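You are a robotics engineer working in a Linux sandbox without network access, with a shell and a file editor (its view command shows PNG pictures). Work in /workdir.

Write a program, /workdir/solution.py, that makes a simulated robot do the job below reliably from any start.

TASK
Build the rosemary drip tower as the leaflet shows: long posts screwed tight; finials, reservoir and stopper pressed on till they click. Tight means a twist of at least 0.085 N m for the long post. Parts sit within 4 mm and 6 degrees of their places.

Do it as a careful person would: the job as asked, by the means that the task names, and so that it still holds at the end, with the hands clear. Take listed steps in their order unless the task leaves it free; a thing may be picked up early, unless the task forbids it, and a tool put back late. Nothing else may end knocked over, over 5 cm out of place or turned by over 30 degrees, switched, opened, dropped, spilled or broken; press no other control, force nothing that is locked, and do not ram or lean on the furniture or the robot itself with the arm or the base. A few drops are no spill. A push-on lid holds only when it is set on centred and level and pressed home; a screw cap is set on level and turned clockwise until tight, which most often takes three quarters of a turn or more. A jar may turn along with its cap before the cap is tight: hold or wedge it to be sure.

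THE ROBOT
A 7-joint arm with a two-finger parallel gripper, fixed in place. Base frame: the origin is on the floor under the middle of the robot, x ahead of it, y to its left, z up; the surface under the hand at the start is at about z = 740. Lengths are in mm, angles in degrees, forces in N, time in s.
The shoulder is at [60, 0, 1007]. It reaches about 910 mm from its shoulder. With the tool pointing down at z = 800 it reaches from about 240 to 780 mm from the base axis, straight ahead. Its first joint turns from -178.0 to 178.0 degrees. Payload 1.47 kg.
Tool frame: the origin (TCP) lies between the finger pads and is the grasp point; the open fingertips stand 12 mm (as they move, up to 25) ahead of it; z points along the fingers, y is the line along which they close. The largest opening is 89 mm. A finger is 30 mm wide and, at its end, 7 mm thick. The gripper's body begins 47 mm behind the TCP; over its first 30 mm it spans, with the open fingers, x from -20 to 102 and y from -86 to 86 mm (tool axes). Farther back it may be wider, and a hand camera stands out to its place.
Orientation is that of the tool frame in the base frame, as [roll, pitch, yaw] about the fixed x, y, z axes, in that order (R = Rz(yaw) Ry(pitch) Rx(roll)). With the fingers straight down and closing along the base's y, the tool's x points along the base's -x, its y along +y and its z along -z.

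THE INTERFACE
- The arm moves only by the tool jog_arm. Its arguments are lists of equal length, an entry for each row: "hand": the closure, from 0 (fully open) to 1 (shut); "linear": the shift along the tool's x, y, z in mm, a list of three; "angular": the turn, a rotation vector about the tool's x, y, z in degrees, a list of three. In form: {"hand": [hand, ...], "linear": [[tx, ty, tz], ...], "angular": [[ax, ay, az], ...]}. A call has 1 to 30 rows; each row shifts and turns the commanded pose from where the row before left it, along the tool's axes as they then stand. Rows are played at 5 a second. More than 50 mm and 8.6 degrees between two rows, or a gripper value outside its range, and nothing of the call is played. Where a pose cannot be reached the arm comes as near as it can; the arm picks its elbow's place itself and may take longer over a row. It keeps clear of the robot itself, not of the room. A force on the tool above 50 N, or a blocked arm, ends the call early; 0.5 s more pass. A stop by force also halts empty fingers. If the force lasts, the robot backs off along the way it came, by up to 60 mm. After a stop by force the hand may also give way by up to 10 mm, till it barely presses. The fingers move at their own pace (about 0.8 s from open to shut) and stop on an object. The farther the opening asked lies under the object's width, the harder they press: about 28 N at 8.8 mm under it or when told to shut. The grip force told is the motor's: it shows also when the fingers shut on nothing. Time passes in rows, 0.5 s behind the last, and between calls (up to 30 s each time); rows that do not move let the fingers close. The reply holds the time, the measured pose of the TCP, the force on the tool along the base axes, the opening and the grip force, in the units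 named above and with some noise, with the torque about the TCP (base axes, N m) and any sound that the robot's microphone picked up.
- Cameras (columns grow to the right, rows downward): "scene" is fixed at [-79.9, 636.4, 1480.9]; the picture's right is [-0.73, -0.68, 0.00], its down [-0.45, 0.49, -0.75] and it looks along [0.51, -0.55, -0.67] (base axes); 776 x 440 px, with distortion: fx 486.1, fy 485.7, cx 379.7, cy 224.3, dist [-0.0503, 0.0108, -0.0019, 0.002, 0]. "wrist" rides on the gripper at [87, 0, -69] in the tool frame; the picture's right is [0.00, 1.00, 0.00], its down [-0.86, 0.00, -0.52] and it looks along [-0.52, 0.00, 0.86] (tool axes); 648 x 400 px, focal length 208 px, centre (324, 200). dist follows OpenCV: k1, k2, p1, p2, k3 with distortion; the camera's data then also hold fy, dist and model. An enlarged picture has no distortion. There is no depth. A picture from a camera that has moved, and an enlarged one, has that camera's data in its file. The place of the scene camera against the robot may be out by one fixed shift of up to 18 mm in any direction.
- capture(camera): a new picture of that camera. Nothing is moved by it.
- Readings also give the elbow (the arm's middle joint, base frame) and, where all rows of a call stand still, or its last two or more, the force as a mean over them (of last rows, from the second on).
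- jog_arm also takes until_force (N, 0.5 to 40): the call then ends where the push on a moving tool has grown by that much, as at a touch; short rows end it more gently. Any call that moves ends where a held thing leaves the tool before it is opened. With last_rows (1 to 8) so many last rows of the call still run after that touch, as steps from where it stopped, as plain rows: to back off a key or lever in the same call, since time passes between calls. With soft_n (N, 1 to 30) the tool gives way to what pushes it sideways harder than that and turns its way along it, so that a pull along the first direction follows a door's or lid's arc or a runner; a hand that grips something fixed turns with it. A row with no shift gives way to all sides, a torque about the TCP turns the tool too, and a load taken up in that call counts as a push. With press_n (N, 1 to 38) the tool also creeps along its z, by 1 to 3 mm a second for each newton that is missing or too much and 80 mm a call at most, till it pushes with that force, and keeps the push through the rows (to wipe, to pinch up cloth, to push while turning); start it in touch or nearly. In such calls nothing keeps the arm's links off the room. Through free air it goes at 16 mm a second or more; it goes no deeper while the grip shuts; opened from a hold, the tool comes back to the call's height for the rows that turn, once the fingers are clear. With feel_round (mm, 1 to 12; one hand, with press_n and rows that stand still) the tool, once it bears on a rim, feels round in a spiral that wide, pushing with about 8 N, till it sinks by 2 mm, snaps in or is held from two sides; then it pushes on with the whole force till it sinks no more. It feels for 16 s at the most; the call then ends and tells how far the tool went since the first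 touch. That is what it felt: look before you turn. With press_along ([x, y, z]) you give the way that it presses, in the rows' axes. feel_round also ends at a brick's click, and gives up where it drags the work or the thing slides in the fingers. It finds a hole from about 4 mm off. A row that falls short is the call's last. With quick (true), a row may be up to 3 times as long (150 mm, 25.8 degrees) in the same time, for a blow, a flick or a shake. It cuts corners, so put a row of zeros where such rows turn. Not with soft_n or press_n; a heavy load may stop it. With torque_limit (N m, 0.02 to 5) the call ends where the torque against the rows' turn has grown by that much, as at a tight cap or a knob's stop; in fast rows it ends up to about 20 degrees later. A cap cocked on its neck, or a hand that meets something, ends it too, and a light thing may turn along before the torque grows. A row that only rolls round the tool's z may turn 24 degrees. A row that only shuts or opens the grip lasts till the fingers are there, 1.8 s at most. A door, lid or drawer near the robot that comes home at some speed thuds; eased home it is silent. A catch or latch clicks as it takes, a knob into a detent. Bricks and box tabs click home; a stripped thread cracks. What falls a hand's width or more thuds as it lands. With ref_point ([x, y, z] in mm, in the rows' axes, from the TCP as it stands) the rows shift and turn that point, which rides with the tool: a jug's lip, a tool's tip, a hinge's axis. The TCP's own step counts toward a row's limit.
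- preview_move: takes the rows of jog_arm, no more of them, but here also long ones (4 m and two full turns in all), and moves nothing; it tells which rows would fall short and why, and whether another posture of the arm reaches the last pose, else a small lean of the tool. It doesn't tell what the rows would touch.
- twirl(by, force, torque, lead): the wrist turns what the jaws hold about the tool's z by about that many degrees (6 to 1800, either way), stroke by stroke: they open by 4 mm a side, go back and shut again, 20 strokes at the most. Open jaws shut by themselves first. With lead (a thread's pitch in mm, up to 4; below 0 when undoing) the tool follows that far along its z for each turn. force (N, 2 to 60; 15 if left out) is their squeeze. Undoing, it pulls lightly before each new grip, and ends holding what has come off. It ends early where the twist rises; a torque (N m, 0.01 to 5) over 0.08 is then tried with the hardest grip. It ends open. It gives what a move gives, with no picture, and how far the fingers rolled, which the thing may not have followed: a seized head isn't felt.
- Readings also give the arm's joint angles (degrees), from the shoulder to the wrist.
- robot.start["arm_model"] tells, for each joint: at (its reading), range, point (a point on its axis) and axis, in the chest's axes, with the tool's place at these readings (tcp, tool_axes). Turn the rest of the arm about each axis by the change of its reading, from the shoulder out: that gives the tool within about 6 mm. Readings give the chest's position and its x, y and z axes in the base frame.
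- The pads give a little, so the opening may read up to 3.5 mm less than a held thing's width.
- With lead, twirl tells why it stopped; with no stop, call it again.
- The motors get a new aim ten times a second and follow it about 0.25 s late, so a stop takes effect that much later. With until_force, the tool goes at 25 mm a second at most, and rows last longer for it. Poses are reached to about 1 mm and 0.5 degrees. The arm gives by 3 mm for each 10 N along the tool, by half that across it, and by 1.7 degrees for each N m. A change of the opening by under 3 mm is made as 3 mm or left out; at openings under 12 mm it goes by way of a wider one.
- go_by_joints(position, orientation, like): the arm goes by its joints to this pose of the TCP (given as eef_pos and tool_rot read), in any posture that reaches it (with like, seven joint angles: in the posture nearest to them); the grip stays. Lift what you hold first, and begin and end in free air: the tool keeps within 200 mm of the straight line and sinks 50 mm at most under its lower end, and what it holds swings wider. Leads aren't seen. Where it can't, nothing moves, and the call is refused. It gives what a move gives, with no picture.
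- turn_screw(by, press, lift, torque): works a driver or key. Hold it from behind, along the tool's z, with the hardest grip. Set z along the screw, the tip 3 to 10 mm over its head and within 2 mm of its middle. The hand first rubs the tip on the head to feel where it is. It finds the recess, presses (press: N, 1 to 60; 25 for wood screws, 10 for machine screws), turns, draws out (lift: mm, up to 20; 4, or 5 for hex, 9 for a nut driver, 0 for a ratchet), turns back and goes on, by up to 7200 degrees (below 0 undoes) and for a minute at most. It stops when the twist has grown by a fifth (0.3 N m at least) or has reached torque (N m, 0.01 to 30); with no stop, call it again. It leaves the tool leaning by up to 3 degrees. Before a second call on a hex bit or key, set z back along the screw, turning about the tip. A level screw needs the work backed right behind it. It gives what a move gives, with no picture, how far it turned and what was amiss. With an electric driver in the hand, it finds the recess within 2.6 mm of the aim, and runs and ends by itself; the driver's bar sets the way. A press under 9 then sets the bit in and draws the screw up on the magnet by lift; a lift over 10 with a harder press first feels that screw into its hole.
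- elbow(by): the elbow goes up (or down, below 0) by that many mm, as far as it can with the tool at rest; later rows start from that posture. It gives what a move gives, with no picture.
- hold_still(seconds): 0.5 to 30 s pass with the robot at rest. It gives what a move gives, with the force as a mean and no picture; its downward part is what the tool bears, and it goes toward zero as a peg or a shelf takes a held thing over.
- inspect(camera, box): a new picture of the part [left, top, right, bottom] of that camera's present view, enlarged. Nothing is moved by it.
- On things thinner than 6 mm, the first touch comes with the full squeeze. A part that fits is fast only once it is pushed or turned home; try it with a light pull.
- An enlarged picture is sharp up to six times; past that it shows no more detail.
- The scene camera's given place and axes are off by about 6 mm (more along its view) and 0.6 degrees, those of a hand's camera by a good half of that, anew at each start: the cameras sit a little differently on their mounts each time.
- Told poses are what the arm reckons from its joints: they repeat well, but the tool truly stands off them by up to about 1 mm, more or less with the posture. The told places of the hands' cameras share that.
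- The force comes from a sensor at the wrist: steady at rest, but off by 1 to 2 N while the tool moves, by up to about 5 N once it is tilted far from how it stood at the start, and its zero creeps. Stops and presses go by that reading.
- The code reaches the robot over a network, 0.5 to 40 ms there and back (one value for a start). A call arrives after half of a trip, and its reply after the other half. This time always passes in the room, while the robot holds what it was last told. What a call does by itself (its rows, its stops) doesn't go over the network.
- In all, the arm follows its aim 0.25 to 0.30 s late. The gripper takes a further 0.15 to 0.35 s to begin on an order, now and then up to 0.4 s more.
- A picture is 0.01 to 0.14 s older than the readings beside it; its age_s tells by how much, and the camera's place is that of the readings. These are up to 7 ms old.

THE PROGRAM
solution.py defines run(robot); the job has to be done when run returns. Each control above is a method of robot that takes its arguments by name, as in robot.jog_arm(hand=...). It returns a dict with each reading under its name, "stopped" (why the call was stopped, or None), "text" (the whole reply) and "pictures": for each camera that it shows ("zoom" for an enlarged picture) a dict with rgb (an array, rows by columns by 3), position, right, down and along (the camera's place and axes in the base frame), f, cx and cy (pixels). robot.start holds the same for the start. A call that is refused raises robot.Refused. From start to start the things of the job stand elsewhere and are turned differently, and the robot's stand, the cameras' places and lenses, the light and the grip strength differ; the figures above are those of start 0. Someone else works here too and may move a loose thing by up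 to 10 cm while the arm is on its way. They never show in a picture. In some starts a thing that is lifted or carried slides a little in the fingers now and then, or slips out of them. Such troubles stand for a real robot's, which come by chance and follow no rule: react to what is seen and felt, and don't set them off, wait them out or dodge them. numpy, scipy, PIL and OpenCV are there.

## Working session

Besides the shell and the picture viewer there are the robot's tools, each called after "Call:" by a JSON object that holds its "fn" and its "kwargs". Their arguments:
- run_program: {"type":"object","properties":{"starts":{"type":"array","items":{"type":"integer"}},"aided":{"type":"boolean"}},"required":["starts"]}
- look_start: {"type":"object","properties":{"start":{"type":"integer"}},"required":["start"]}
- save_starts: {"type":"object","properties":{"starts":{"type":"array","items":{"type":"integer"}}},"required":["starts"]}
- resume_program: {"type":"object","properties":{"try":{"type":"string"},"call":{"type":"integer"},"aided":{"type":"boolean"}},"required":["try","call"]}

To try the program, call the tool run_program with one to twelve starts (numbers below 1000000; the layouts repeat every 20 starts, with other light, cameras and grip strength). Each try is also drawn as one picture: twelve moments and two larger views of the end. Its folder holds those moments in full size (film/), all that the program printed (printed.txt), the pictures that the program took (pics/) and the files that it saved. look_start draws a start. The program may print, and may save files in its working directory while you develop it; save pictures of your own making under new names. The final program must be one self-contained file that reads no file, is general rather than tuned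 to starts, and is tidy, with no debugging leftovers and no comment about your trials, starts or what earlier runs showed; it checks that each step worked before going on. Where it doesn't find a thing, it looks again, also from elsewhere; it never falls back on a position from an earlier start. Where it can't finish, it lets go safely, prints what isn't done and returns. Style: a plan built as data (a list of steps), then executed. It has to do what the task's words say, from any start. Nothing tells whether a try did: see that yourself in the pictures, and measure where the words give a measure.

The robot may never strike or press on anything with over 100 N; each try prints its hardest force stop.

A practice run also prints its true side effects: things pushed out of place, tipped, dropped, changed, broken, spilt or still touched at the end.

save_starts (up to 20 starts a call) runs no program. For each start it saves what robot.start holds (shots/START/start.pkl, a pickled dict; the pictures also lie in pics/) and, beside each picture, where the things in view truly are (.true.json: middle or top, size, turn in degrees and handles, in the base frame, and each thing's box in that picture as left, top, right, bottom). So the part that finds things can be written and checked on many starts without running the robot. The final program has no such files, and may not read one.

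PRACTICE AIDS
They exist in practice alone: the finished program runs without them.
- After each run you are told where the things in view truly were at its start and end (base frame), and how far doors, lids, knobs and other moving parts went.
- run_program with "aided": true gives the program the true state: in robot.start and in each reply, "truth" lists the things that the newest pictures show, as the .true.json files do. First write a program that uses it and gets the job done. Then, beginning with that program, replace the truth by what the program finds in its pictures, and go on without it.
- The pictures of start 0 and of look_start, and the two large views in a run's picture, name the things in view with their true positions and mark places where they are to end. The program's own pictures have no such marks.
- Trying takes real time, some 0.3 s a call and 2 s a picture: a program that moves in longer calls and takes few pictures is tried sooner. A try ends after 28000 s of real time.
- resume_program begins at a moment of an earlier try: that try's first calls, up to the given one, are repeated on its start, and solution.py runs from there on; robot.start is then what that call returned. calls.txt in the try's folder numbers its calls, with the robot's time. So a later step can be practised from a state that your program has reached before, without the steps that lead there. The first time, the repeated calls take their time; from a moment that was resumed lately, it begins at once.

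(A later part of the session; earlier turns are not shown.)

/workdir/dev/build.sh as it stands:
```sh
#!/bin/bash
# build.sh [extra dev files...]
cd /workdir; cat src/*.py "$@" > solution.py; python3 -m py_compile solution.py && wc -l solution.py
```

```bash
cd /workdir/dev && ./build.sh && cmp ../solution.py final_031.py && echo same; wc -l ../solution.py ../src/*.py; ls ../runs | tail -20
```

```text
2042 solution.py
same
  2042 ../solution.py
   246 ../src/a_geometry.py
   193 ../src/b_kit.py
   340 ../src/c_vision.py
   160 ../src/d_arm.py
   395 ../src/e_room.py
   259 ../src/f_eyes.py
   412 ../src/g_work.py
    37 ../src/h_plan.py
  4084 total
030_start52
030_start54
030_start55
030_start56
030_start57
031_start58
031_start59
031_start60
031_start61
031_start62
031_start63
031_start64
031_start65
031_start66
031_start67
031_start68
031_start69
032_start61
032_start64
032_start67
```

```bash
cd /workdir; cat runs/031_start61/printed.txt | cut -c1-200 | tail -20; cat dev/fn.sh; sed -n '625,662p' runs/031_start61/calls.txt | cut -c1-230
```

```text
lower shelf: the ring shelf slipped from the fingers
reservoir: the reservoir slipped from the fingers
reservoir: the reservoir slipped from the fingers
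giving up: no reservoir can be found
Not done: reservoir, stopper
f () 
{ 
    awk -v a=$2 -v b=$3 '{n=substr($0,2,3)+0} n>=a&&n<=b' ../runs/$1*/dev.txt | sed 's/^\[\(...\)[^]]*\]/\1/; s/jog_arm//; s/until_force/uf/' | cut -c1-${4:-130}
}
625 1152.0 s jog_arm
626 1153.4 s jog_arm
627 1153.7 s inspect
628 1156.8 s go_by_joints
629 1158.8 s jog_arm
630 1160.1 s jog_arm
631 1160.4 s inspect
632 1161.2 s jog_arm
633 1163.9 s jog_arm
634 1165.8 s jog_arm
635 1167.3 s jog_arm
636 1167.7 s inspect
637 1169.2 s go_by_joints
638 1173.8 s go_by_joints
639 1175.0 s jog_arm
640 1175.3 s inspect
641 1176.5 s jog_arm
642 1179.7 s jog_arm
643 1182.3 s jog_arm
644 1183.5 s jog_arm
645 1185.2 s jog_arm
646 1187.2 s go_by_joints
647 1190.7 s go_by_joints
648 1191.6 s go_by_joints
649 1192.8 s jog_arm
650 1193.1 s inspect
651 1193.9 s jog_arm
652 1196.6 s jog_arm
653 1198.5 s jog_arm
654 1200.0 s jog_arm
655 1200.3 s jog_arm
656 1201.7 s jog_arm
657 1202.0 s inspect
658 1207.2 s jog_arm
659 1208.1 s jog_arm
660 1209.4 s jog_arm
661 1210.9 s go_by_joints
662 1212.3 s go_by_joints
```

```bash
cd /workdir; cat src/g_work.py src/h_plan.py
```

```text
# ---------------------------------------------------------------- working

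TOUCH = 6.0         # the push at which a part counts as resting
GRIP_PUSH = 12.0    # the push that the fingers can give without sliding
HARDEST_PUSH = 41.0
SIDE_GIVE = 0.12    # mm for each newton
TIGHT = 0.13        # N m, with a margin over the 0.085 that is asked for
THREAD_PITCH = 1.5
SLANT_WEIGHTS = {"rest": 0.0, "screw": 1.0, "click": 0.1}
DRAG_STROKE = 14.0  # twice as far as a part rolls before it leaves the fingertips
ATTEMPTS = 12
# Where a part is tried when what it meets tells nothing of the way in.
PECKS = np.vstack([np.zeros(3)] + [circle(0.8 * n, 0, 3) @ turn([0, 0, 60 * (n - 1)]) for n in (1, 2, 3, 4)])


@dataclass
class Step:
    name: str
    kind: Kind
    on: tuple               # the parts that carry it
    height: float           # of its foot above the table
    entry: float            # how far it goes into or over them
    finish: str = "rest"    # rest, screw or click
    at: tuple = (0, 0)      # its place on them
    play: float = 0.0       # how far it can be shifted toward the tower's axis once it is in


class Hand:
    """Takes, carries, pushes and releases parts."""

    def __init__(self, mover, eyes):
        self.mover, self.eyes, self.room = mover, eyes, mover.room

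    def grasp(self, thing, grip):
        mover, lift = self.mover, grip.lift(thing)
        mover.reach(raised(thing.pose @ grip.pose, lift), grip.span + APPROACH_PLAY)
        if not self.eyes.locate(thing):
            self.room.lose(thing, "isn't where it was")
        tool = thing.pose @ grip.pose
        mover.check(mover.glide(raised(tool, lift - 15)))
        if mover.glide(tool, 5, until_force=8):
            self.room.lose(thing, "can't be reached by the fingers")
        mover.set_fingers(0)
        if abs(mover.opening - grip.width) > 4.5:
            mover.set_fingers(max(mover.opening, grip.span) + RELEASE_PLAY)
            self.room.lose(thing, "isn't between the fingers")
        mover.load, mover.grip = Thing(thing.kind, inverse(mover.pose) @ thing.pose), grip
        mover.load_width = mover.opening
        self.room.things.remove(thing)

    def pick(self, thing, grip):
        self.grasp(thing, grip)
        self.mover.check(self.mover.glide(raised(self.mover.aim, grip.lift(thing)), 15))

    def lower(self, place, entry):
        """Lowers the hand till it touches; returns how far above its place it ends."""
        mover = self.mover
        near = raised(place, entry + 4)
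        if mover.aim[2, 3] < near[2, 3] or not mover.glide(near, 5, until_force=TOUCH):
            mover.check(None)
            mover.glide(raised(place, -6), max(1.0, (entry + 10) / 29), until_force=TOUCH)
        mover.check(None)
        return mover.pose[2, 3] - place[2, 3]

    def push(self, place, free, hardest, is_done):
        """Pushes down in growing stages till it is done; returns the height that it came to and the force there.

        The arm gives sideways under the load, so each stage aims off by as much as the last one gave and strained.
        """
        mover, touch, stopped = self.mover, self.mover.pose, None
        while not (stopped or is_done()) and (mover.wrench - free)[2] < hardest and mover.aim[2, 3] > place[2, 3] - 35:
            lead, felt = difference(mover.aim, mover.pose), mover.wrench - free
            lead[:2] += SIDE_GIVE * felt[:2]
            lead[2] = mover.aim[2, 3] - touch[2, 3] - np.clip((hardest - felt[2]) / 3, 1.5, 3.5)
            stopped = mover.glide(displaced(touch, lead), 1.5)
        deepest, felt = mover.pose[2, 3], mover.wrench - free
        mover.glide(raised(place, deepest - place[2, 3] + 0.3), 3)
        return deepest, felt

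    def way_in(self, felt):
        """The level step toward its seat that the push on the held part calls for, or None.

        A chamfer pushes it that way, and the torque shows on which side it bears on the rim of a hole.
        """
        load = self.mover.load
        if np.hypot(*felt[:2]) > max(2.5, 0.3 * felt[2]):
            return (0.5 / np.hypot(*felt[:2]) + SIDE_GIVE) * felt[:2]
        if load.kind.plug and felt[2] > 3.5:
            moment = felt[3:] - np.cross(self.mover.pose[:3, :3] @ load.pose[:3, 3], felt[:3])
            bearing_side = np.array([-moment[1], moment[0]]) / felt[2]
            if np.linalg.norm(bearing_side) > max(0.6 * load.kind.plug, 75 / felt[2]):
                return -0.8 * bearing_side / np.linalg.norm(bearing_side)
        return None

    def enter(self, seen, entry, free):
        """Lowers the held part till it is well into its seat, feeling its way; returns the place that it found."""
        mover, place, centre, peck = self.mover, seen, np.zeros(3), 0
        engaged = seen[2, 3] + entry - min(7, entry / 2)
        for _ in PECKS[1:]:
            self.lower(place, entry)
            if mover.pose[2, 3] < engaged:
                return place
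            deepest, felt = self.push(place, free, GRIP_PUSH, lambda: (
                mover.pose[2, 3] < engaged or self.way_in(mover.wrench - free) is not None))
            if deepest < engaged:
                continue
            way, peck = self.way_in(felt), peck + 1
            if way is not None and apart(place, seen) < 5:
                centre, peck = (place - seen)[:3, 3] + [*way, 0], 0
            place, clear = frame(centre + PECKS[peck]) @ seen, raised(mover.aim, 6)
            mover.check(mover.play([raised(mover.aim, 3), clear, raised(place, clear[2, 3] - place[2, 3])]))
        raise Trouble(f"the {mover.load.kind.name} doesn't go in")

    def let_go(self, lift):
        mover, load = self.mover, self.mover.load
        thing, mover.load = Thing(load.kind, mover.pose @ load.pose, strayed=True), None
        mover.set_fingers(mover.grip.span + RELEASE_PLAY)
        self.room.things.append(thing)
        mover.check(mover.glide(raised(mover.aim, lift), 15))
        return thing

    def put_at(self, goal):
        """Puts the held part on the table in this pose."""
        mover, load = self.mover, self.mover.load
        lift = replace(mover.grip, pose=inverse(load.pose)).lift(Thing(load.kind, goal))
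        mover.travel(raised(goal @ inverse(load.pose), lift))
        self.eyes.locate_load()
        place = goal @ inverse(load.pose)
        mover.check(mover.glide(raised(place, lift - 3)))
        self.lower(raised(place, -20), 24)
        self.let_go(lift).pose = goal if tilt(goal) > load.kind.rights + 1 else frame([*goal[:2, 3], TABLE_TOP])

    def set_down(self):
        """Puts the held part on a spare spot, as upright as the arm can; failing that, on what is under it."""
        mover, load, kind = self.mover, self.mover.load, self.mover.load.kind
        self.eyes.locate_load()
        for stance, spot in product(kind.stances, self.room.spare_spots(Thing(kind, mover.pose @ load.pose))):
            grip = replace(mover.grip, pose=inverse(load.pose))
            costs = self.room.resting_costs(kind, grip, spot @ stance)
            try:
                if np.isfinite(costs).any():
                    return self.put_at(grip.placings(spot @ stance)[costs.argmin()])
            except Trouble:
                if not mover.holding:
                    raise
        mover.glide(raised(mover.aim, TABLE_TOP - mover.aim[2, 3]), 5, until_force=TOUCH)
        self.room.lose(self.let_go(60), "had to be put down where it was")

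    def stage(self, thing):
        """Moves a part to a spare spot and turns it toward upright; tells whether there was a way to."""
        kind, spots = thing.kind, self.room.spare_spots(thing)[:4]
        for stance in [stance for stance in kind.stances if tilt(stance) < tilt(thing.pose) + 10]:
            goals = [spot @ stance for spot in spots]
            carry = tilt(thing.pose) < 45 and self.room.plan_carry(thing, goals, top_grips(kind))
            if not carry and not kind.symmetry:
                carry = self.room.plan_carry(thing, goals, side_grips(kind, [thing.pose, stance]))
            if carry:
                self.pick(thing, carry.grip)
                self.set_down()
                return True
        return False

    def drag(self, thing):
        """Rolls or slides a part that the fingers can't get round toward open space, under the shut fingertips."""
        mover, stroke = self.mover, DRAG_STROKE * self.room.way_out(thing)
        for _ in range(4):
            tool, top = self.room.plan_touch(thing, 0), thing.top
            if tool is None:
                self.room.lose(thing, "can't be reached where it lies")
            mover.reach(raised(tool, 25), 0)
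            if not self.eyes.locate(thing):
                self.room.lose(thing, "isn't where it was")
            self.lower(frame(thing.top - top - stroke / 5) @ tool, 2)
            way = [frame(share * stroke) @ raised(mover.aim, -1.2) for share in np.linspace(0, 1, 6)]
            mover.check(mover.play(way + [raised(way[-1], height) for height in (0, 3, 12, 25)]))
            thing.pose, thing.strayed = frame(0.75 * stroke) @ thing.pose, True

    def empty(self):
        """Gets the hand empty and into free air; returns what has fallen from it, if anything has."""
        mover, load, fallen = self.mover, self.mover.load, None
        mover.play([mover.aim] * 2)
        if load and not mover.holding:
            if mover.opening > 5:   # it hangs by a thinner end
                load.pose = load.pose @ frame([0, 0, load.kind.tips + 4 - load.kind.height])
                mover.load_width = mover.opening
            else:
                fallen, mover.load = Thing(load.kind, mover.pose @ load.pose, strayed=True), None
                self.room.last_seen[load.kind] = fallen.middle
        mover.retreat()
        if mover.load:
            self.set_down()
        return fallen


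class Builder:
    """Carries out the steps of a plan."""

    def __init__(self, robot, plan):
        self.robot, self.built = robot, {}
        self.room = Room(Chain(robot.start), find_table(robot.start["pictures"]["scene"]))
        self.mover = Mover(robot, self.room)
        self.eyes = Eyes(robot, self.mover, [BASE] + [step.kind for step in plan])
        self.hand = Hand(self.mover, self.eyes)

    def prepare(self):
        """Finds the parts and the base of the tower."""
        for tries_left in (2, 1, 0):
            try:
                self.mover.check(self.mover.glide(raised(self.mover.aim, max(1080 - self.mover.aim[2, 3], 0))))
                self.eyes.learn_room()
                self.built["base"] = self.room.nearest(BASE)
                self.built["base"].fitted = True
                if not self.eyes.find_tower():
                    raise Trouble("the tower base can't be found")
                return
            except Trouble as trouble:
                if not tries_left:
                    raise
                print(f"looking again: {trouble}")

    def seat(self, step):
        base = self.built["base"].pose
        middle = np.mean([apply(self.built[name].pose, [*step.at, 0]) for name in step.on], axis=0)
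        return frame([*middle[:2], base[2, 3] + step.height], base[:3, :3])

    def hover(self, step):
        """How far above its seat the part, and later the empty hand, is clear of the tower."""
        seat = self.seat(step)
        top = max(t.points[:, 2].max() for t in self.built.values() if apart(t.pose, seat) < 70)
        return max(top + 22 - seat[2, 3], 26 + step.kind.height - step.kind.tips)

    def storey(self, step):
        """Points that span the tower at the height of a seat."""
        return apply(self.built["base"].pose, circle(72, step.height + step.entry / 2, 12))

    def on_seat(self, step):
        """The part that already sits on the step's seat, home or not, or None."""
        seat = self.seat(step)
        return next((t for t in self.room.things if t.kind is step.kind and not t.fitted and apart(t.pose, seat) < 15
                     and -4 < t.pose[2, 3] - seat[2, 3] < step.entry + 8), None)

    def bring(self, step, turn):
        """Takes the held part over its seat; returns the tool's pose with the part seated."""
        mover, load, lift = self.mover, self.mover.load, self.hover(step)
        gripped = load.pose

        def place():
            return self.seat(step) @ spin(turn) @ inverse(load.pose)

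        for _ in range(3):
            planned = place()
            mover.travel(raised(planned, lift))
            load.pose = gripped
            self.eyes.locate_load()
            picture = self.eyes.photograph(self.storey(step))
            if not self.eyes.locate_tower([picture], [(step.kind.solids, self.eyes.tool(picture) @ load.pose)]):
                raise Trouble("the tower isn't where it was")
            if np.abs(difference(place(), planned)).max() < 2.5:
                break
        else:
            load.pose = gripped
        joints = self.room.chain.solve([place()])
        if np.isnan(joints).any() or self.room.gaps(joints, mover.grip.shape(4), self.room.obstacles())[0] <= 0:
            raise Trouble(f"the {step.kind.name} sits badly in the hand")
        mover.check(mover.glide(raised(place(), lift - 3)))
        return place()

    def centre(self, step, place):
        """Shifts the held part, and with it those that it nests in, toward the tower's axis; returns its new place."""
        way = (self.built["base"].pose - self.seat(step))[:3, 3] * [1, 1, 0]
        shift = frame(way * step.play / max(np.linalg.norm(way), step.play))
        self.mover.check(self.mover.glide(shift @ raised(self.mover.aim, 2), 1))
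        self.hand.lower(shift @ place, step.entry)
        return shift @ place

    def push_home(self, step, place, free, hardest):
        """Pushes till the part clicks or is down, as the step asks; returns how far above its place it stays."""
        def is_done():
            return self.mover.clicked if step.finish == "click" else self.mover.pose[2, 3] < place[2, 3] + 1.2

        return self.hand.push(place, free, hardest, is_done)[0] - place[2, 3]

    def tighten(self):
        """Turns the held post clockwise till it is tight; tells whether it is."""
        for _ in range(3):
            stopped = self.mover.note(self.robot.twirl(by=1440, force=20, torque=TIGHT, lead=THREAD_PITCH))
            if stopped:
                return "twist" in stopped
        return False

    def put_on(self, step, thing, carry):
        """Takes a part to its seat and as far home as this grip can; tells whether it is home."""
        mover = self.mover
        self.hand.pick(thing, carry.grip)
        place = self.bring(step, carry.turn)
        free = mover.wrench
        place = self.hand.enter(place, step.entry, free)
        if step.play:
            place = self.centre(step, place)
        if step.finish == "screw":
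            return tilt(mover.load.pose) > 178.5 and apart(mover.load.pose, frame()) < 1.5 and self.tighten()
        short = self.push_home(step, place, free, GRIP_PUSH)
        return mover.clicked if step.finish == "click" else short < 1.2

    def press(self, step, thing):
        """Presses a part with the fingertips; tells whether it is home, as far as that can be felt."""
        mover, above = self.mover, thing.pose[2, 3] - self.seat(step)[2, 3]
        top = self.room.plan_touch(thing, step.kind.crown)
        if top is None:
            return step.finish == "rest"
        place = raised(top, -above)
        mover.reach(raised(top, 25), step.kind.crown)
        free = mover.wrench
        if not -5 < self.hand.lower(place, above + 2) < above + 6:
            self.room.lose(thing, "isn't under the fingertips")
        short = self.push_home(step, place, free, HARDEST_PUSH)
        thing.pose = raised(thing.pose, max(short, 0) - above)
        mover.check(mover.glide(raised(place, above + 30), 15))
        mover.set_fingers(50)
        return mover.clicked or step.name in self.built if step.finish == "click" else short < 2.5

    def check_seat(self, step, thing):
        """Looks at a part that was put on its seat, in doubt also from aside; tells whether it is in its place."""
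        kind = step.kind

        def seat():
            turned = bearing((inverse(self.seat(step)) @ thing.pose)[:, 0])
            return self.seat(step) @ spin(kind.symmetry * round(turned / (kind.symmetry or 1)))

        def in_place():
            return apart(thing.pose, seat()) < 2.5 and abs(thing.pose[2, 3] - seat()[2, 3]) < 3 and tilt(thing.pose) < 3

        picture = self.eyes.photograph(np.vstack([surroundings(thing.points[::5], 15), self.storey(step)]))
        if not self.eyes.locate_tower([picture], [thing.shape]):
            self.eyes.find_tower()
        if not (self.eyes.locate_seated(picture, thing, seat()) and in_place() or self.eyes.examine(thing, seat())):
            self.room.lose(thing, "doesn't show on its seat")
        return in_place()

    def attempt(self, step):
        """Gets a part nearer to being fitted; tells whether it now is."""
        thing, seat, lift = self.on_seat(step), self.seat(step), self.hover(step)
        started = (thing and apart(thing.pose, seat) < 2.5 and tilt(thing.pose) < 6
                   and thing.pose[2, 3] - seat[2, 3] < max(step.entry - 2.5, 2))
        if started and step.finish == "screw":
            self.hand.grasp(thing, self.room.plan_twirl(thing))
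            home = self.tighten()
        elif started:
            home = self.press(step, thing)
        else:
            thing = thing or self.eyes.find(step.kind)
            grips = top_grips(step.kind, SLANT_WEIGHTS[step.finish]) if tilt(thing.pose) < 45 else []
            carry = self.room.plan_carry(thing, [seat], grips, lift)
            if carry is None:
                if not any(self.hand.stage(loose) for loose in [thing] + self.room.neighbours(thing)):
                    self.hand.drag(thing)
                return False
            home = self.put_on(step, thing, carry)
        if self.mover.load:
            thing = self.hand.let_go(lift)
        if self.check_seat(step, thing) and home:
            thing.pose[2, 3], thing.fitted = self.seat(step)[2, 3], True
            self.built[step.name] = thing
        return thing.fitted

    def recover(self, step):
        """Frees the hand after a trouble and looks at the tower, and at the seat if the part fell on it."""
        fallen = self.hand.empty()
        self.eyes.find_tower()
        if fallen and apart(fallen.pose, self.seat(step)) < 30:
            fallen.pose = self.seat(step)
            if self.eyes.examine(fallen, raised(fallen.pose, step.entry / 2)):
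                self.room.things.append(fallen)

    def perform(self, step):
        """Fits a part, trying again after a trouble."""
        self.mover.clicked, troubled = False, False
        for _ in range(ATTEMPTS):
            try:
                if troubled:
                    self.recover(step)
                troubled = False
                if self.attempt(step):
                    return
            except Missing:
                raise
            except Exception as trouble:    # whatever went wrong, the way on is to free the hand and look again
                print(f"{step.name}: {trouble}")
                self.room.shunned.append(self.mover.goal)
                troubled = True
        raise Trouble(f"the {step.name} can't be fitted")

    def mend(self, plan):
        """Presses the clicked parts on again, as far as their tops are free, if one was heard to come off."""
        done = [step for step in plan if step.name in self.built]
        if self.mover.popped:
            self.mover.popped = False
            for step in done:
                if step.finish == "click" and not any(step.name in other.on for other in done):
                    self.built[step.name].fitted = False
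                    self.perform(step)

    def is_done(self, step):
        return step.name in self.built and self.built[step.name].fitted

    def withdraw(self):
        """Puts down what is held and takes the open hand clear of everything."""
        self.hand.empty()
        self.mover.travel(self.room.aloft(self.mover.pose, self.mover.pose[2, 3] + 30))
        self.mover.set_fingers(FULL_OPENING)


# ---------------------------------------------------------------- the plan

LONG_POSTS = tuple(f"long post {n}" for n in (1, 2, 3))
SHORT_POSTS = tuple(f"short post {n}" for n in (1, 2, 3))
PLAN = [
    *(Step(name, LONG_POST, ("base",), 23.0, 12, "screw", at) for name, at in zip(LONG_POSTS, POST_SPOTS)),
    Step("drip dish", DISH, ("base",), 19.0, 3),
    Step("carafe", CARAFE, ("drip dish",), 22.9, 11, play=1.2),
    Step("lower shelf", SHELF, LONG_POSTS, 128.0, 24),
    Step("infusion cup", CUP, ("lower shelf",), 104.2, 34, play=0.7),
    Step("steel filter", FILTER, ("infusion cup",), 122.1, 42, play=1.4),
    Step("rosemary pod", POD, ("steel filter",), 126.0, 48, play=2.2),
    Step("spreader lid", LID, ("rosemary pod",), 174.3, 9, play=3.0),
    *(Step(name, SHORT_POST, (post,), 138.0, 14) for name, post in zip(SHORT_POSTS, LONG_POSTS)),
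    Step("upper shelf", SHELF, SHORT_POSTS, 208.0, 20),
    *(Step(f"finial {n}", FINIAL, (post,), 218.0, 10, "click") for n, post in enumerate(SHORT_POSTS, 1)),
    Step("drip valve", VALVE, ("upper shelf",), 207.1, 11, play=0.7),
    Step("reservoir", RESERVOIR, ("drip valve",), 238.0, 11, "click"),
    Step("stopper", STOPPER, ("reservoir",), 302.8, 11.4, "click"),
]


def run(robot):
    builder = Builder(robot, PLAN)
    try:
        builder.prepare()
        for step in PLAN:
            builder.perform(step)
            builder.mend(PLAN)
    except Exception as trouble:
        print(f"giving up: {trouble}")
    try:
        builder.withdraw()
    except Exception as trouble:
        print(f"the hand stays where it is: {trouble}")
    undone = [step.name for step in PLAN if not builder.is_done(step)]
    print("Not done: " + ", ".join(undone) if undone else "The tower is built.")
```

```bash
cd /workdir; cat src/e_room.py
```

```text
# ---------------------------------------------------------------- planning

LEANS = (0, 5, -5, 10, -10, 17, -17, 25, -25, 35, -35, 45)
AZIMUTHS = np.arange(0, 360, 15)
SIGHT_LINE = np.array([-np.sin(np.radians(15)), 0, np.cos(np.radians(15))])
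EASY_REACH = 500.0
LEAST_GAP = 0.3
TRAVEL_GAP = 14.0
TRAVEL_HEIGHT = 85.0    # clears any loose part, also one that has been moved unseen
BUMP = 10.0             # the push at which a way counts as blocked
APPROACH_PLAY = 14.0
RELEASE_PLAY = 8.0
ROWS_PER_DEGREE = np.array([0.35, 0.35, 0.25, 0.25, 0.15, 0.15, 0.13])


@dataclass
class Grip:
    """A way to hold a part; it may yet be turned about the part's axis."""
    pose: np.ndarray    # of the tool in the frame of the part
    width: float
    span: float         # the widest section that the fingers have to pass
    cost: float

    def turned(self, angle):
        return replace(self, pose=spin(angle) @ self.pose)

    def shape(self, play):
        """The space that the hand takes up as it opens this much wider than the part."""
        return PALM + fingers(self.span + play) + fingers(self.width)

    def lift(self, thing):
        """How far above this grip the open hand is clear of the part and has it in view."""
        tips = apply(thing.pose @ self.pose, [[x, 0, fingertips(self.width)] for x in (-15, 15)])
        return 26 + thing.points[:, 2].max() - tips[:, 2].min()

    def least_slant(self, pose):
        """How far from straight down the tool points at best, with the part in this pose."""
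        return abs(180 - tilt(self.pose) - tilt(pose))

    def placings(self, pose):
        """The part's pose turned every way on the spot; if it lies, with this grip rolled to its top."""
        roll = spin(bearing(-pose[2]) - bearing(self.pose[:, 2]) if lies(pose) else 0)
        return [displaced(pose, [0, 0, 0, 0, 0, a]) @ roll for a in AZIMUTHS]


def top_grips(kind, slant_weight=0.0):
    """The grips from above on a standing part."""
    grips = []
    for lean, side in product(LEANS, (1, -1) if kind.ring else (0,)):
        width = kind.width - abs(side) * min(abs(lean) / 4, 4)     # a leaning finger dips only a corner into a ring
        tool, tip = pointing(0, lean), fingertips(width)
        corners = apply(tool, [[-15, 0, tip], [15, 0, tip]])
        crossing = apply(tool, [-15 * np.clip(lean / 40, -0.85, 0.85), 0, tip])
        pose = frame([-crossing[0], side * (kind.radius - width / 2), kind.tips - corners[:, 2].min()]) @ tool
        grips.append(Grip(pose, width, kind.width, slant_weight * abs(lean)))
    return grips


def side_grips(kind, poses):
    """Grips across a part's axis, from any slant, that keep the fingertips off the ground in each of the poses."""
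    heights = np.arange(0.75, kind.height - 0.5, 1.5)
    radii = kind.solids[0].outer_radii(heights)
    section = np.array([(x, 0, h) for h, r in zip(heights, radii) for x in np.arange(-30, 31, 3) if abs(x) < r])
    thickness = 2 * np.sqrt(np.interp(section[:, 2], heights, radii) ** 2 - section[:, 0] ** 2)
    places = np.array(list(product(np.arange(-18, 18.1, 1.5), [0], np.arange(-12, kind.height + 12, 1.5))))
    grips = []
    for lean in range(-165, 166, 15):
        tool = pointing(0, lean)
        across, behind = ((places @ axis)[:, None] - section @ axis for axis in (tool[:3, 0], tool[:3, 2]))
        widths = (thickness * ((np.abs(across) < 17) & (behind > -2) & (behind < 44))).max(1)
        touching = ((np.abs(across) < 14) & (behind > 1.5) & (behind < 28) & (section[:, 0] == 0)
                    & (thickness > widths[:, None] - 1))
        length = 1.5 * touching.sum(1)
        lever = np.abs(touching @ (section[:, 2] - kind.solids[0].balance)) * 1.5 / np.maximum(length, 1)
        costs = np.where(length > 4, 0.6 * np.maximum(14 - length, 0) + lever / 10, np.inf)
        costs += np.abs(np.where(touching, behind, 0).max(1) - 15) / 20
        for pose in poses:
            up = np.array([-np.sign(lean) * np.hypot(*pose[2, :2]), 0, pose[2, 2]])
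            costs[places @ up - 15 * abs(tool[:3, 0] @ up) < (kind.surface @ up).min() + 1.8] = np.inf
        for _ in range(4):
            k = costs.argmin()
            if np.isfinite(costs[k]):
                pose = frame(places[k]) @ tool @ frame([0, 0, -fingertips(widths[k])])
                grips.append(Grip(pose, widths[k], 2 * kind.radius, costs[k]))
                costs[np.linalg.norm(places - places[k], axis=1) < kind.height / 6] = np.inf
    return grips


def narrowest(gaps, places):
    """The least gap on a way, leaving out those that widen steadily as it leads sideways off either end."""
    sideways = [np.maximum(np.linalg.norm(places[:, :2] - places[end, :2], axis=1) - 6, 0) for end in (0, -1)]
    expected = np.minimum(gaps[0] + sideways[0] / 4, gaps[-1] + sideways[1] / 4)
    return gaps[gaps < expected - 1].min(initial=FAR)


@dataclass
class Carry:
    """How a part gets to its goal."""
    grip: Grip      # on the part where it rests
    turn: float     # how far the goal is turned about its axis to suit the arm
    cost: float


class Room:
    """What is known to be where, and how the arm can move among it."""

    def __init__(self, chain, table):
        self.chain, self.table, self.things, self.last_seen = chain, table, [], {}
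        self.shunned = []   # tool poses at which there was trouble

    def lose(self, thing, how):
        """Forgets a part that has to be looked for again."""
        self.things.remove(thing)
        self.last_seen[thing.kind] = thing.middle
        raise Trouble(f"the {thing.kind.name} {how}")

    def obstacles(self, *left_out):
        """Points on all other things, and round the space under a fitted shelf, as the hand comes from above."""
        things = [thing for thing in self.things if thing not in left_out]
        skirts = [apply(t.pose, circle(SHELF.radius, -depth, 60))
                  for t in things if t.kind is SHELF and t.fitted for depth in range(12, 120, 12)]
        return np.vstack([np.zeros((0, 3))] + [thing.points for thing in things] + skirts)

    def near(self, thing):
        """The shapes of the things that may hide some of this one."""
        return [other.shape for other in self.things
                if other is not thing and other.kind is not LEAFLET and apart(other.pose, thing.pose) < 160]

    def nearest(self, kind):
        """The loose part of this kind that is nearest to the robot; one that has strayed comes first."""
        loose = [thing for thing in self.things if thing.kind is kind and not thing.fitted]
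        if not loose:
            raise Missing(f"no {kind.name} can be found")
        return min(loose, key=lambda thing: (not thing.strayed, apart(thing.pose, frame(self.chain.shoulder))))

    def has_space(self, thing):
        return all(other.level_distance(thing.points).min() > -4 for other in self.things if other.kind is not RACK)

    def is_known(self, thing):
        """Whether its middle lies inside a part whose place is known."""
        return any(block_distance([other.kind.hull], apply(inverse(other.pose), [thing.middle])) == 0
                   for other in self.things if other.kind.width)

    def neighbours(self, thing):
        """The loose parts that may be in the way of the hand at this one, nearest first."""
        gaps = {t: t.level_distance(thing.points).min() for t in self.things if t.kind.width and not t.fitted}
        return sorted((t for t in gaps if t is not thing and gaps[t] < 60), key=gaps.get)

    def perches(self, kind, around):
        """Places round a point where the middle of a part may be that lies on or against other things."""
        step = max(2.5 * kind.grain, 4.0)
        places = grid(200, step) + around * [1, 1, 0]
        tops = np.max([np.where(t.level_distance(places) < kind.size, t.points[:, 2].max(), 0)
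                       for t in self.things if t.kind is not LEAFLET], axis=0)
        return np.vstack([places[tops + kind.size > z] + [0, 0, z]
                          for z in np.arange(TABLE_TOP + 6, tops.max() + kind.size, step)] + [np.zeros((0, 3))])

    def add_rack(self):
        """Places the rack under the posts once all of them are known."""
        rows = [[t.pose[:3, 3] for t in self.things if t.kind is kind] for kind in POSTS]
        if sum(map(len, rows)) == 6 and not any(thing.kind is RACK for thing in self.things):
            one, other = np.mean(rows, axis=1)
            middle = frame([*(one + other)[:2] / 2, TABLE_TOP])
            self.things.append(Thing(RACK, middle @ spin(bearing(one - other) + 90)))

    def gaps(self, joints, blocks, points, load=None):
        """For each posture, the least gap between the robot with its load and the table, the wall or the points."""
        corners = np.vstack([block.corners for block in blocks])
        tall, gaps = points[points[:, 2] > TABLE_TOP + 60], []
        for pose, links, axes in zip(*self.chain.forward(joints)):
            hand, wrist = apply(inverse(self.table) @ pose, corners), apply(pose, WRIST_POINT)
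            found = [block_distance(blocks, apply(inverse(pose), points)), hand[:, 2].min(),
                     TABLE_HALF[0] + 45 - hand[:, 0].max(), links[5, 2] - TABLE_TOP - LINK_RADIUS - LINK_BULGE / 2]
            for side in (links + LINK_BULGE * axes, links - LINK_BULGE * axes):
                found += [segment_distance(end, side[5], tall) - LINK_RADIUS for end in (side[3], wrist)]
            if load:
                part = pose @ load.pose
                found += [block_distance([load.kind.hull], apply(inverse(part), points)),
                          apply(part, load.kind.surface)[:, 2].min() - TABLE_TOP]
            gaps.append(min(found))
        return np.array(gaps)

    def station_costs(self, poses, lift, blocks, points):
        """The cost of working at each pose, coming straight down to it from this high above."""
        poses, corners = np.array(poses), np.vstack([block.corners for block in blocks])
        slant = np.array([180 - tilt(pose) for pose in poses])
        costs = np.full(len(poses), np.inf)
        some = (slant < 95) & ((poses[:, 2, :3] @ corners.T).min(1) + poses[:, 2, 3] > TABLE_TOP + LEAST_GAP)
        if some.any():
            low, slack, high = np.split(self.chain.solve([raised(p, h) for h in (0, 6, lift) for p in poses[some]]), 3)
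            strain = self.chain.strain(low) + self.chain.strain(high) + np.abs(low[:, 6]) / 400
            fit = (np.abs(high - low)[:, 4:].max(1) < 60) & np.isfinite(slack[:, 0])
            some[some] = fit
        if some.any():
            costs[some] = (strain[fit] + (slant[some] / 20) ** 2
                           + np.where(self.gaps(low[fit], blocks, points) < LEAST_GAP, np.inf, 0)
                           + 12 * np.maximum(1 - self.gaps(slack[fit], blocks, points) / 8, 0) ** 2)
        for pose in self.shunned:
            near = np.linalg.norm(poses[:, :2, 3] - pose[:2, 3], axis=1) < 25
            costs += 12 * near * np.exp(-(np.linalg.norm(poses[:, :3, :3] - pose[:3, :3], axis=(1, 2)) / 0.6) ** 2)
        return costs

    def placing_costs(self, kind, grip, goal, lift, points):
        """The cost of putting a part so held at its goal, for each of the grip's placings."""
        return self.station_costs([pose @ grip.pose for pose in grip.placings(goal)],
                                  max(lift, grip.lift(Thing(kind, grip.placings(goal)[0]))),
                                  grip.shape(RELEASE_PLAY), points)

    def resting_costs(self, kind, grip, goal):
        """The same for a spare spot, where a part that lies with its top away from the robot is hard to stand up."""
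        outward = spin(bearing(goal[:3, 3] - self.chain.shoulder))[:, 0] * (tilt(goal) > kind.rights + 1)
        away = np.array([max(pose[:, 2] @ outward, 0) for pose in grip.placings(goal)])
        return self.placing_costs(kind, grip, raised(goal, 2), 0, self.obstacles()) + 30 * away

    def taking_costs(self, thing, grip):
        """The cost of taking a part with this grip turned by each of the azimuths."""
        poses = [thing.pose @ spin(a) @ grip.pose for a in AZIMUTHS]
        upper = grip.turned(AZIMUTHS[np.argmin([pose[2, 2] for pose in poses])])
        return self.station_costs(poses, upper.lift(thing), grip.shape(APPROACH_PLAY), self.obstacles(thing))

    def plan_carry(self, thing, goals, grips, lift=0.0):
        """The cheapest way to bring a part to the first of the goals that one of the grips can reach, or None."""
        kind, points, best = thing.kind, self.obstacles(thing), None
        matching = np.subtract.outer(AZIMUTHS, AZIMUTHS) % (kind.symmetry or 1) == 0

        def least_cost(grip):
            return grip.cost + sum((grip.least_slant(pose) / 20) ** 2 for pose in (thing.pose, goals[0]))

        for grip in sorted(grips, key=least_cost):
            if best and least_cost(grip) > best.cost:
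                break
            if block_distance(PALM, apply(inverse(grip.pose), kind.surface)) < 4:
                continue
            picks = self.taking_costs(thing, grip)
            for goal in goals if np.isfinite(picks).any() else ():
                costs = grip.cost + picks[:, None] + self.placing_costs(kind, grip, goal, lift, points)
                costs[~matching] = np.inf
                if costs.min() < (best.cost if best else np.inf):
                    pick, put = AZIMUTHS[list(np.unravel_index(costs.argmin(), costs.shape))]
                    best = Carry(grip.turned(pick), put - pick, costs.min())
                if np.isfinite(costs).any():
                    break
        return best

    def plan_twirl(self, thing):
        """The upright grip on a post from which the wrist turns it best."""
        grip = top_grips(thing.kind)[0]
        costs = self.taking_costs(thing, grip)
        if not np.isfinite(costs).any():
            raise Trouble(f"the {thing.kind.name} can't be turned where it stands")
        return grip.turned(AZIMUTHS[costs.argmin()])

    def plan_touch(self, thing, opening):
        """The tool's pose with the fingertips, this far apart, on top of the part, or None."""
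        poses = []
        for lean, yaw in product(LEANS[:9], AZIMUTHS):
            tool = pointing(yaw, lean)
            poses.append(frame(thing.top - apply(tool, [-11 * np.sign(lean), 0, fingertips(opening)])) @ tool)
        costs = self.station_costs(poses, 25, PALM + fingers(opening), self.obstacles(thing))
        costs += [0.1 * (180 - tilt(pose)) for pose in poses]
        return poses[costs.argmin()] if np.isfinite(costs).any() else None

    def way_out(self, thing):
        """The level direction in which a part gains the most space and comes into easy reach."""
        def merit(way):
            points = thing.points[::5] + 20 * way
            space = min(other.level_distance(points).min() for other in self.things if other is not thing)
            return min(space, 60) - 0.3 * abs(np.linalg.norm((points.mean(0) - self.chain.shoulder)[:2]) - EASY_REACH)

        return max(circle(1, 0, 24), key=merit)

    def viewpoint(self, target, camera, distance, yaws, slant):
        """The easiest tool pose from which the camera sees the target from this far and about so aslant, or None."""
        poses, costs = [], []
        for yaw, lean in product(yaws, range(-25, 64, 8)):
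            tool = pointing(bearing(target - self.chain.shoulder) + yaw, lean)
            poses.append(frame(target - apply(tool, camera + distance * SIGHT_LINE)) @ tool)
            costs.append(((lean - 15 + slant) / 15) ** 2 + abs(yaw - yaws[0]) / 90)
        return self.easiest(poses, costs)

    def easiest(self, poses, costs):
        """Of the poses that the open hand can take in free air, the one of least cost, or None."""
        joints, points = self.chain.solve(poses), self.obstacles()
        costs = costs + self.chain.strain(joints)
        for k in np.argsort(costs):
            if np.isfinite(costs[k]) and self.gaps(joints[[k]], PALM + fingers(FULL_OPENING), points)[0] > 20:
                return poses[k]
        return None

    def aloft(self, pose, height):
        """The pose raised to at least this height, and drawn in or out as far as the arm needs."""
        outward = (pose[:3, 3] - self.chain.shoulder) * [1, 1, 0]
        outward /= np.linalg.norm(outward)
        poses = [frame(outward * d) @ raised(pose, max(height - pose[2, 3], 0))
                 for d in (0, -30, 30, -60, 60, -100, 100, -150, -200)]
        return poses[np.argmin(self.chain.strain(self.chain.solve(poses)) + 0.7 * np.arange(len(poses)))]

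    def ascent(self, pose, height):
        """Poses that lead to this height: straight up as far as the arm goes with ease, then drawn in or out."""
        if pose[2, 3] >= height:
            return []
        column = [raised(pose, h) for h in np.linspace(0, height - pose[2, 3], 9)]
        strain = self.chain.strain(self.chain.solve(column))
        easy = int(np.cumprod(strain < strain[0] + 2.5).sum())
        return column[1:easy][-1:] + [self.aloft(pose, height)] * (easy < len(column))

    def route(self, start, joints, goal, opening, load=None):
        """The legs of the lowest clear way: the postures along each, and whether it has to be felt out."""
        points, blocks = self.obstacles(), PALM + fingers(opening)
        outline = np.vstack([block.corners for block in blocks] + ([load.points] if load else []))
        floor = TABLE_TOP + TRAVEL_HEIGHT + max(pose[2, 3] - apply(pose, outline)[:, 2].min() for pose in (start, goal))
        lowest, best = min(start[2, 3], goal[2, 3]), (2.0, None)
        direct = [0] * int(lowest > floor or apart(start, goal) < 25)
        for height in direct + list(np.arange(max(lowest + 30, floor), 1350, 40)):
            way = self.ascent(start, height) + self.ascent(goal, height)[::-1] + [goal]
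            postures = np.vstack([joints, self.chain.solve(way)])
            if np.isnan(postures).any():
                continue
            legs = [np.linspace(a, b, int(np.abs(b - a) @ ROWS_PER_DEGREE * 1.5) + 2)
                    for a, b in zip(postures, postures[1:])]
            gaps = [self.gaps(leg, blocks, points, load) for leg in legs]
            if gaps[-1][-1] < LEAST_GAP / 2:
                break
            sinking = [end[2, 3] < min(floor, before[2, 3]) - 5 for before, end in zip([start] + way, way)]
            felt = [gap.min() < TRAVEL_GAP or sinks for gap, sinks in zip(gaps, sinking)]
            least = narrowest(np.concatenate(gaps), self.chain.forward(np.vstack(legs))[0][:, :3, 3])
            best = max(best, (least, list(zip(legs, felt))), key=lambda item: item[0])
            if best[0] >= TRAVEL_GAP:
                break
        if best[1] is None:
            raise Trouble("there is no clear way for the arm")
        return best[1]

    def free_places(self, step, gap, *left_out):
        """Level places on the table, at least this far from the things on it."""
        places = grid(TABLE_HALF[0], step)
        places = apply(self.table, places[(np.abs(places[:, :2]) < TABLE_HALF - gap).all(1)]) * [1, 1, 0]
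        for thing in self.things:
            if thing not in left_out and (gap > 10 or thing.kind is not RACK):
                places = places[thing.level_distance(places) > gap]
        return places

    def spare_spots(self, thing):
        """Shifts from the origin, best first, to places where a part may rest in easy reach with space round it."""
        places = self.free_places(20.0, thing.kind.size + 20, thing)
        offsets = (places - self.chain.shoulder)[:, :2]
        awkward = (np.abs(np.linalg.norm(offsets, axis=1) - EASY_REACH)
                   + 12 * np.maximum(np.abs(bearing(offsets.T)) - 70, 0))
        space = np.min([other.level_distance(places) for other in self.things if other is not thing], axis=0)
        way = np.linalg.norm((places - thing.middle)[:, :2], axis=1)
        order = np.argsort(awkward + 0.2 * way - 2 * np.minimum(space, 150))
        return [frame(place) for place in places[order[:80:8]]]


class Mover(Arm):
    """The arm on its ways through the room."""

    def __init__(self, robot, room):
        super().__init__(robot)
        self.room, self.load, self.grip, self.load_width = room, None, None, 0.0
        self.goal, self.free_height = self.pose, 0.0

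    @property
    def holding(self):
        return self.load is not None and self.opening > self.load_width - 4

    def check(self, stopped):
        if self.load and not self.holding:
            raise Trouble(f"the {self.load.kind.name} slipped from the fingers")
        if stopped:
            raise Trouble(f"the arm was stopped: {stopped}")

    def travel(self, goal):
        """Goes to the goal by the joints; where there is little room, it feels its way in rows."""
        self.goal, self.free_height = goal, 0.0
        for postures, felt in self.room.route(self.pose, self.joints, goal, self.opening, self.load):
            for part in np.array_split(np.arange(len(postures) - 1), int(np.ptp(postures[:, 0]) / 55) + 1):
                some = postures[part[0]:part[-1] + 2]
                poses = list(self.room.chain.forward(some)[0])
                if np.ptp(some, axis=0).max() > 0.2:
                    self.check(self.play(poses, until_force=BUMP) if felt else self.swing(poses, some[-1]))
        self.free_height = goal[2, 3]

    def reach(self, goal, opening):
        """Takes the empty hand to the goal; the fingers close before it sets out, and open only once it is there."""
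        if opening < self.opening:
            self.set_fingers(opening)
        self.travel(goal)
        self.set_fingers(opening)

    def retreat(self):
        """Rises straight up into free air."""
        self.glide(raised(self.aim, max(self.free_height - self.aim[2, 3], 20)), 15, until_force=25)
```

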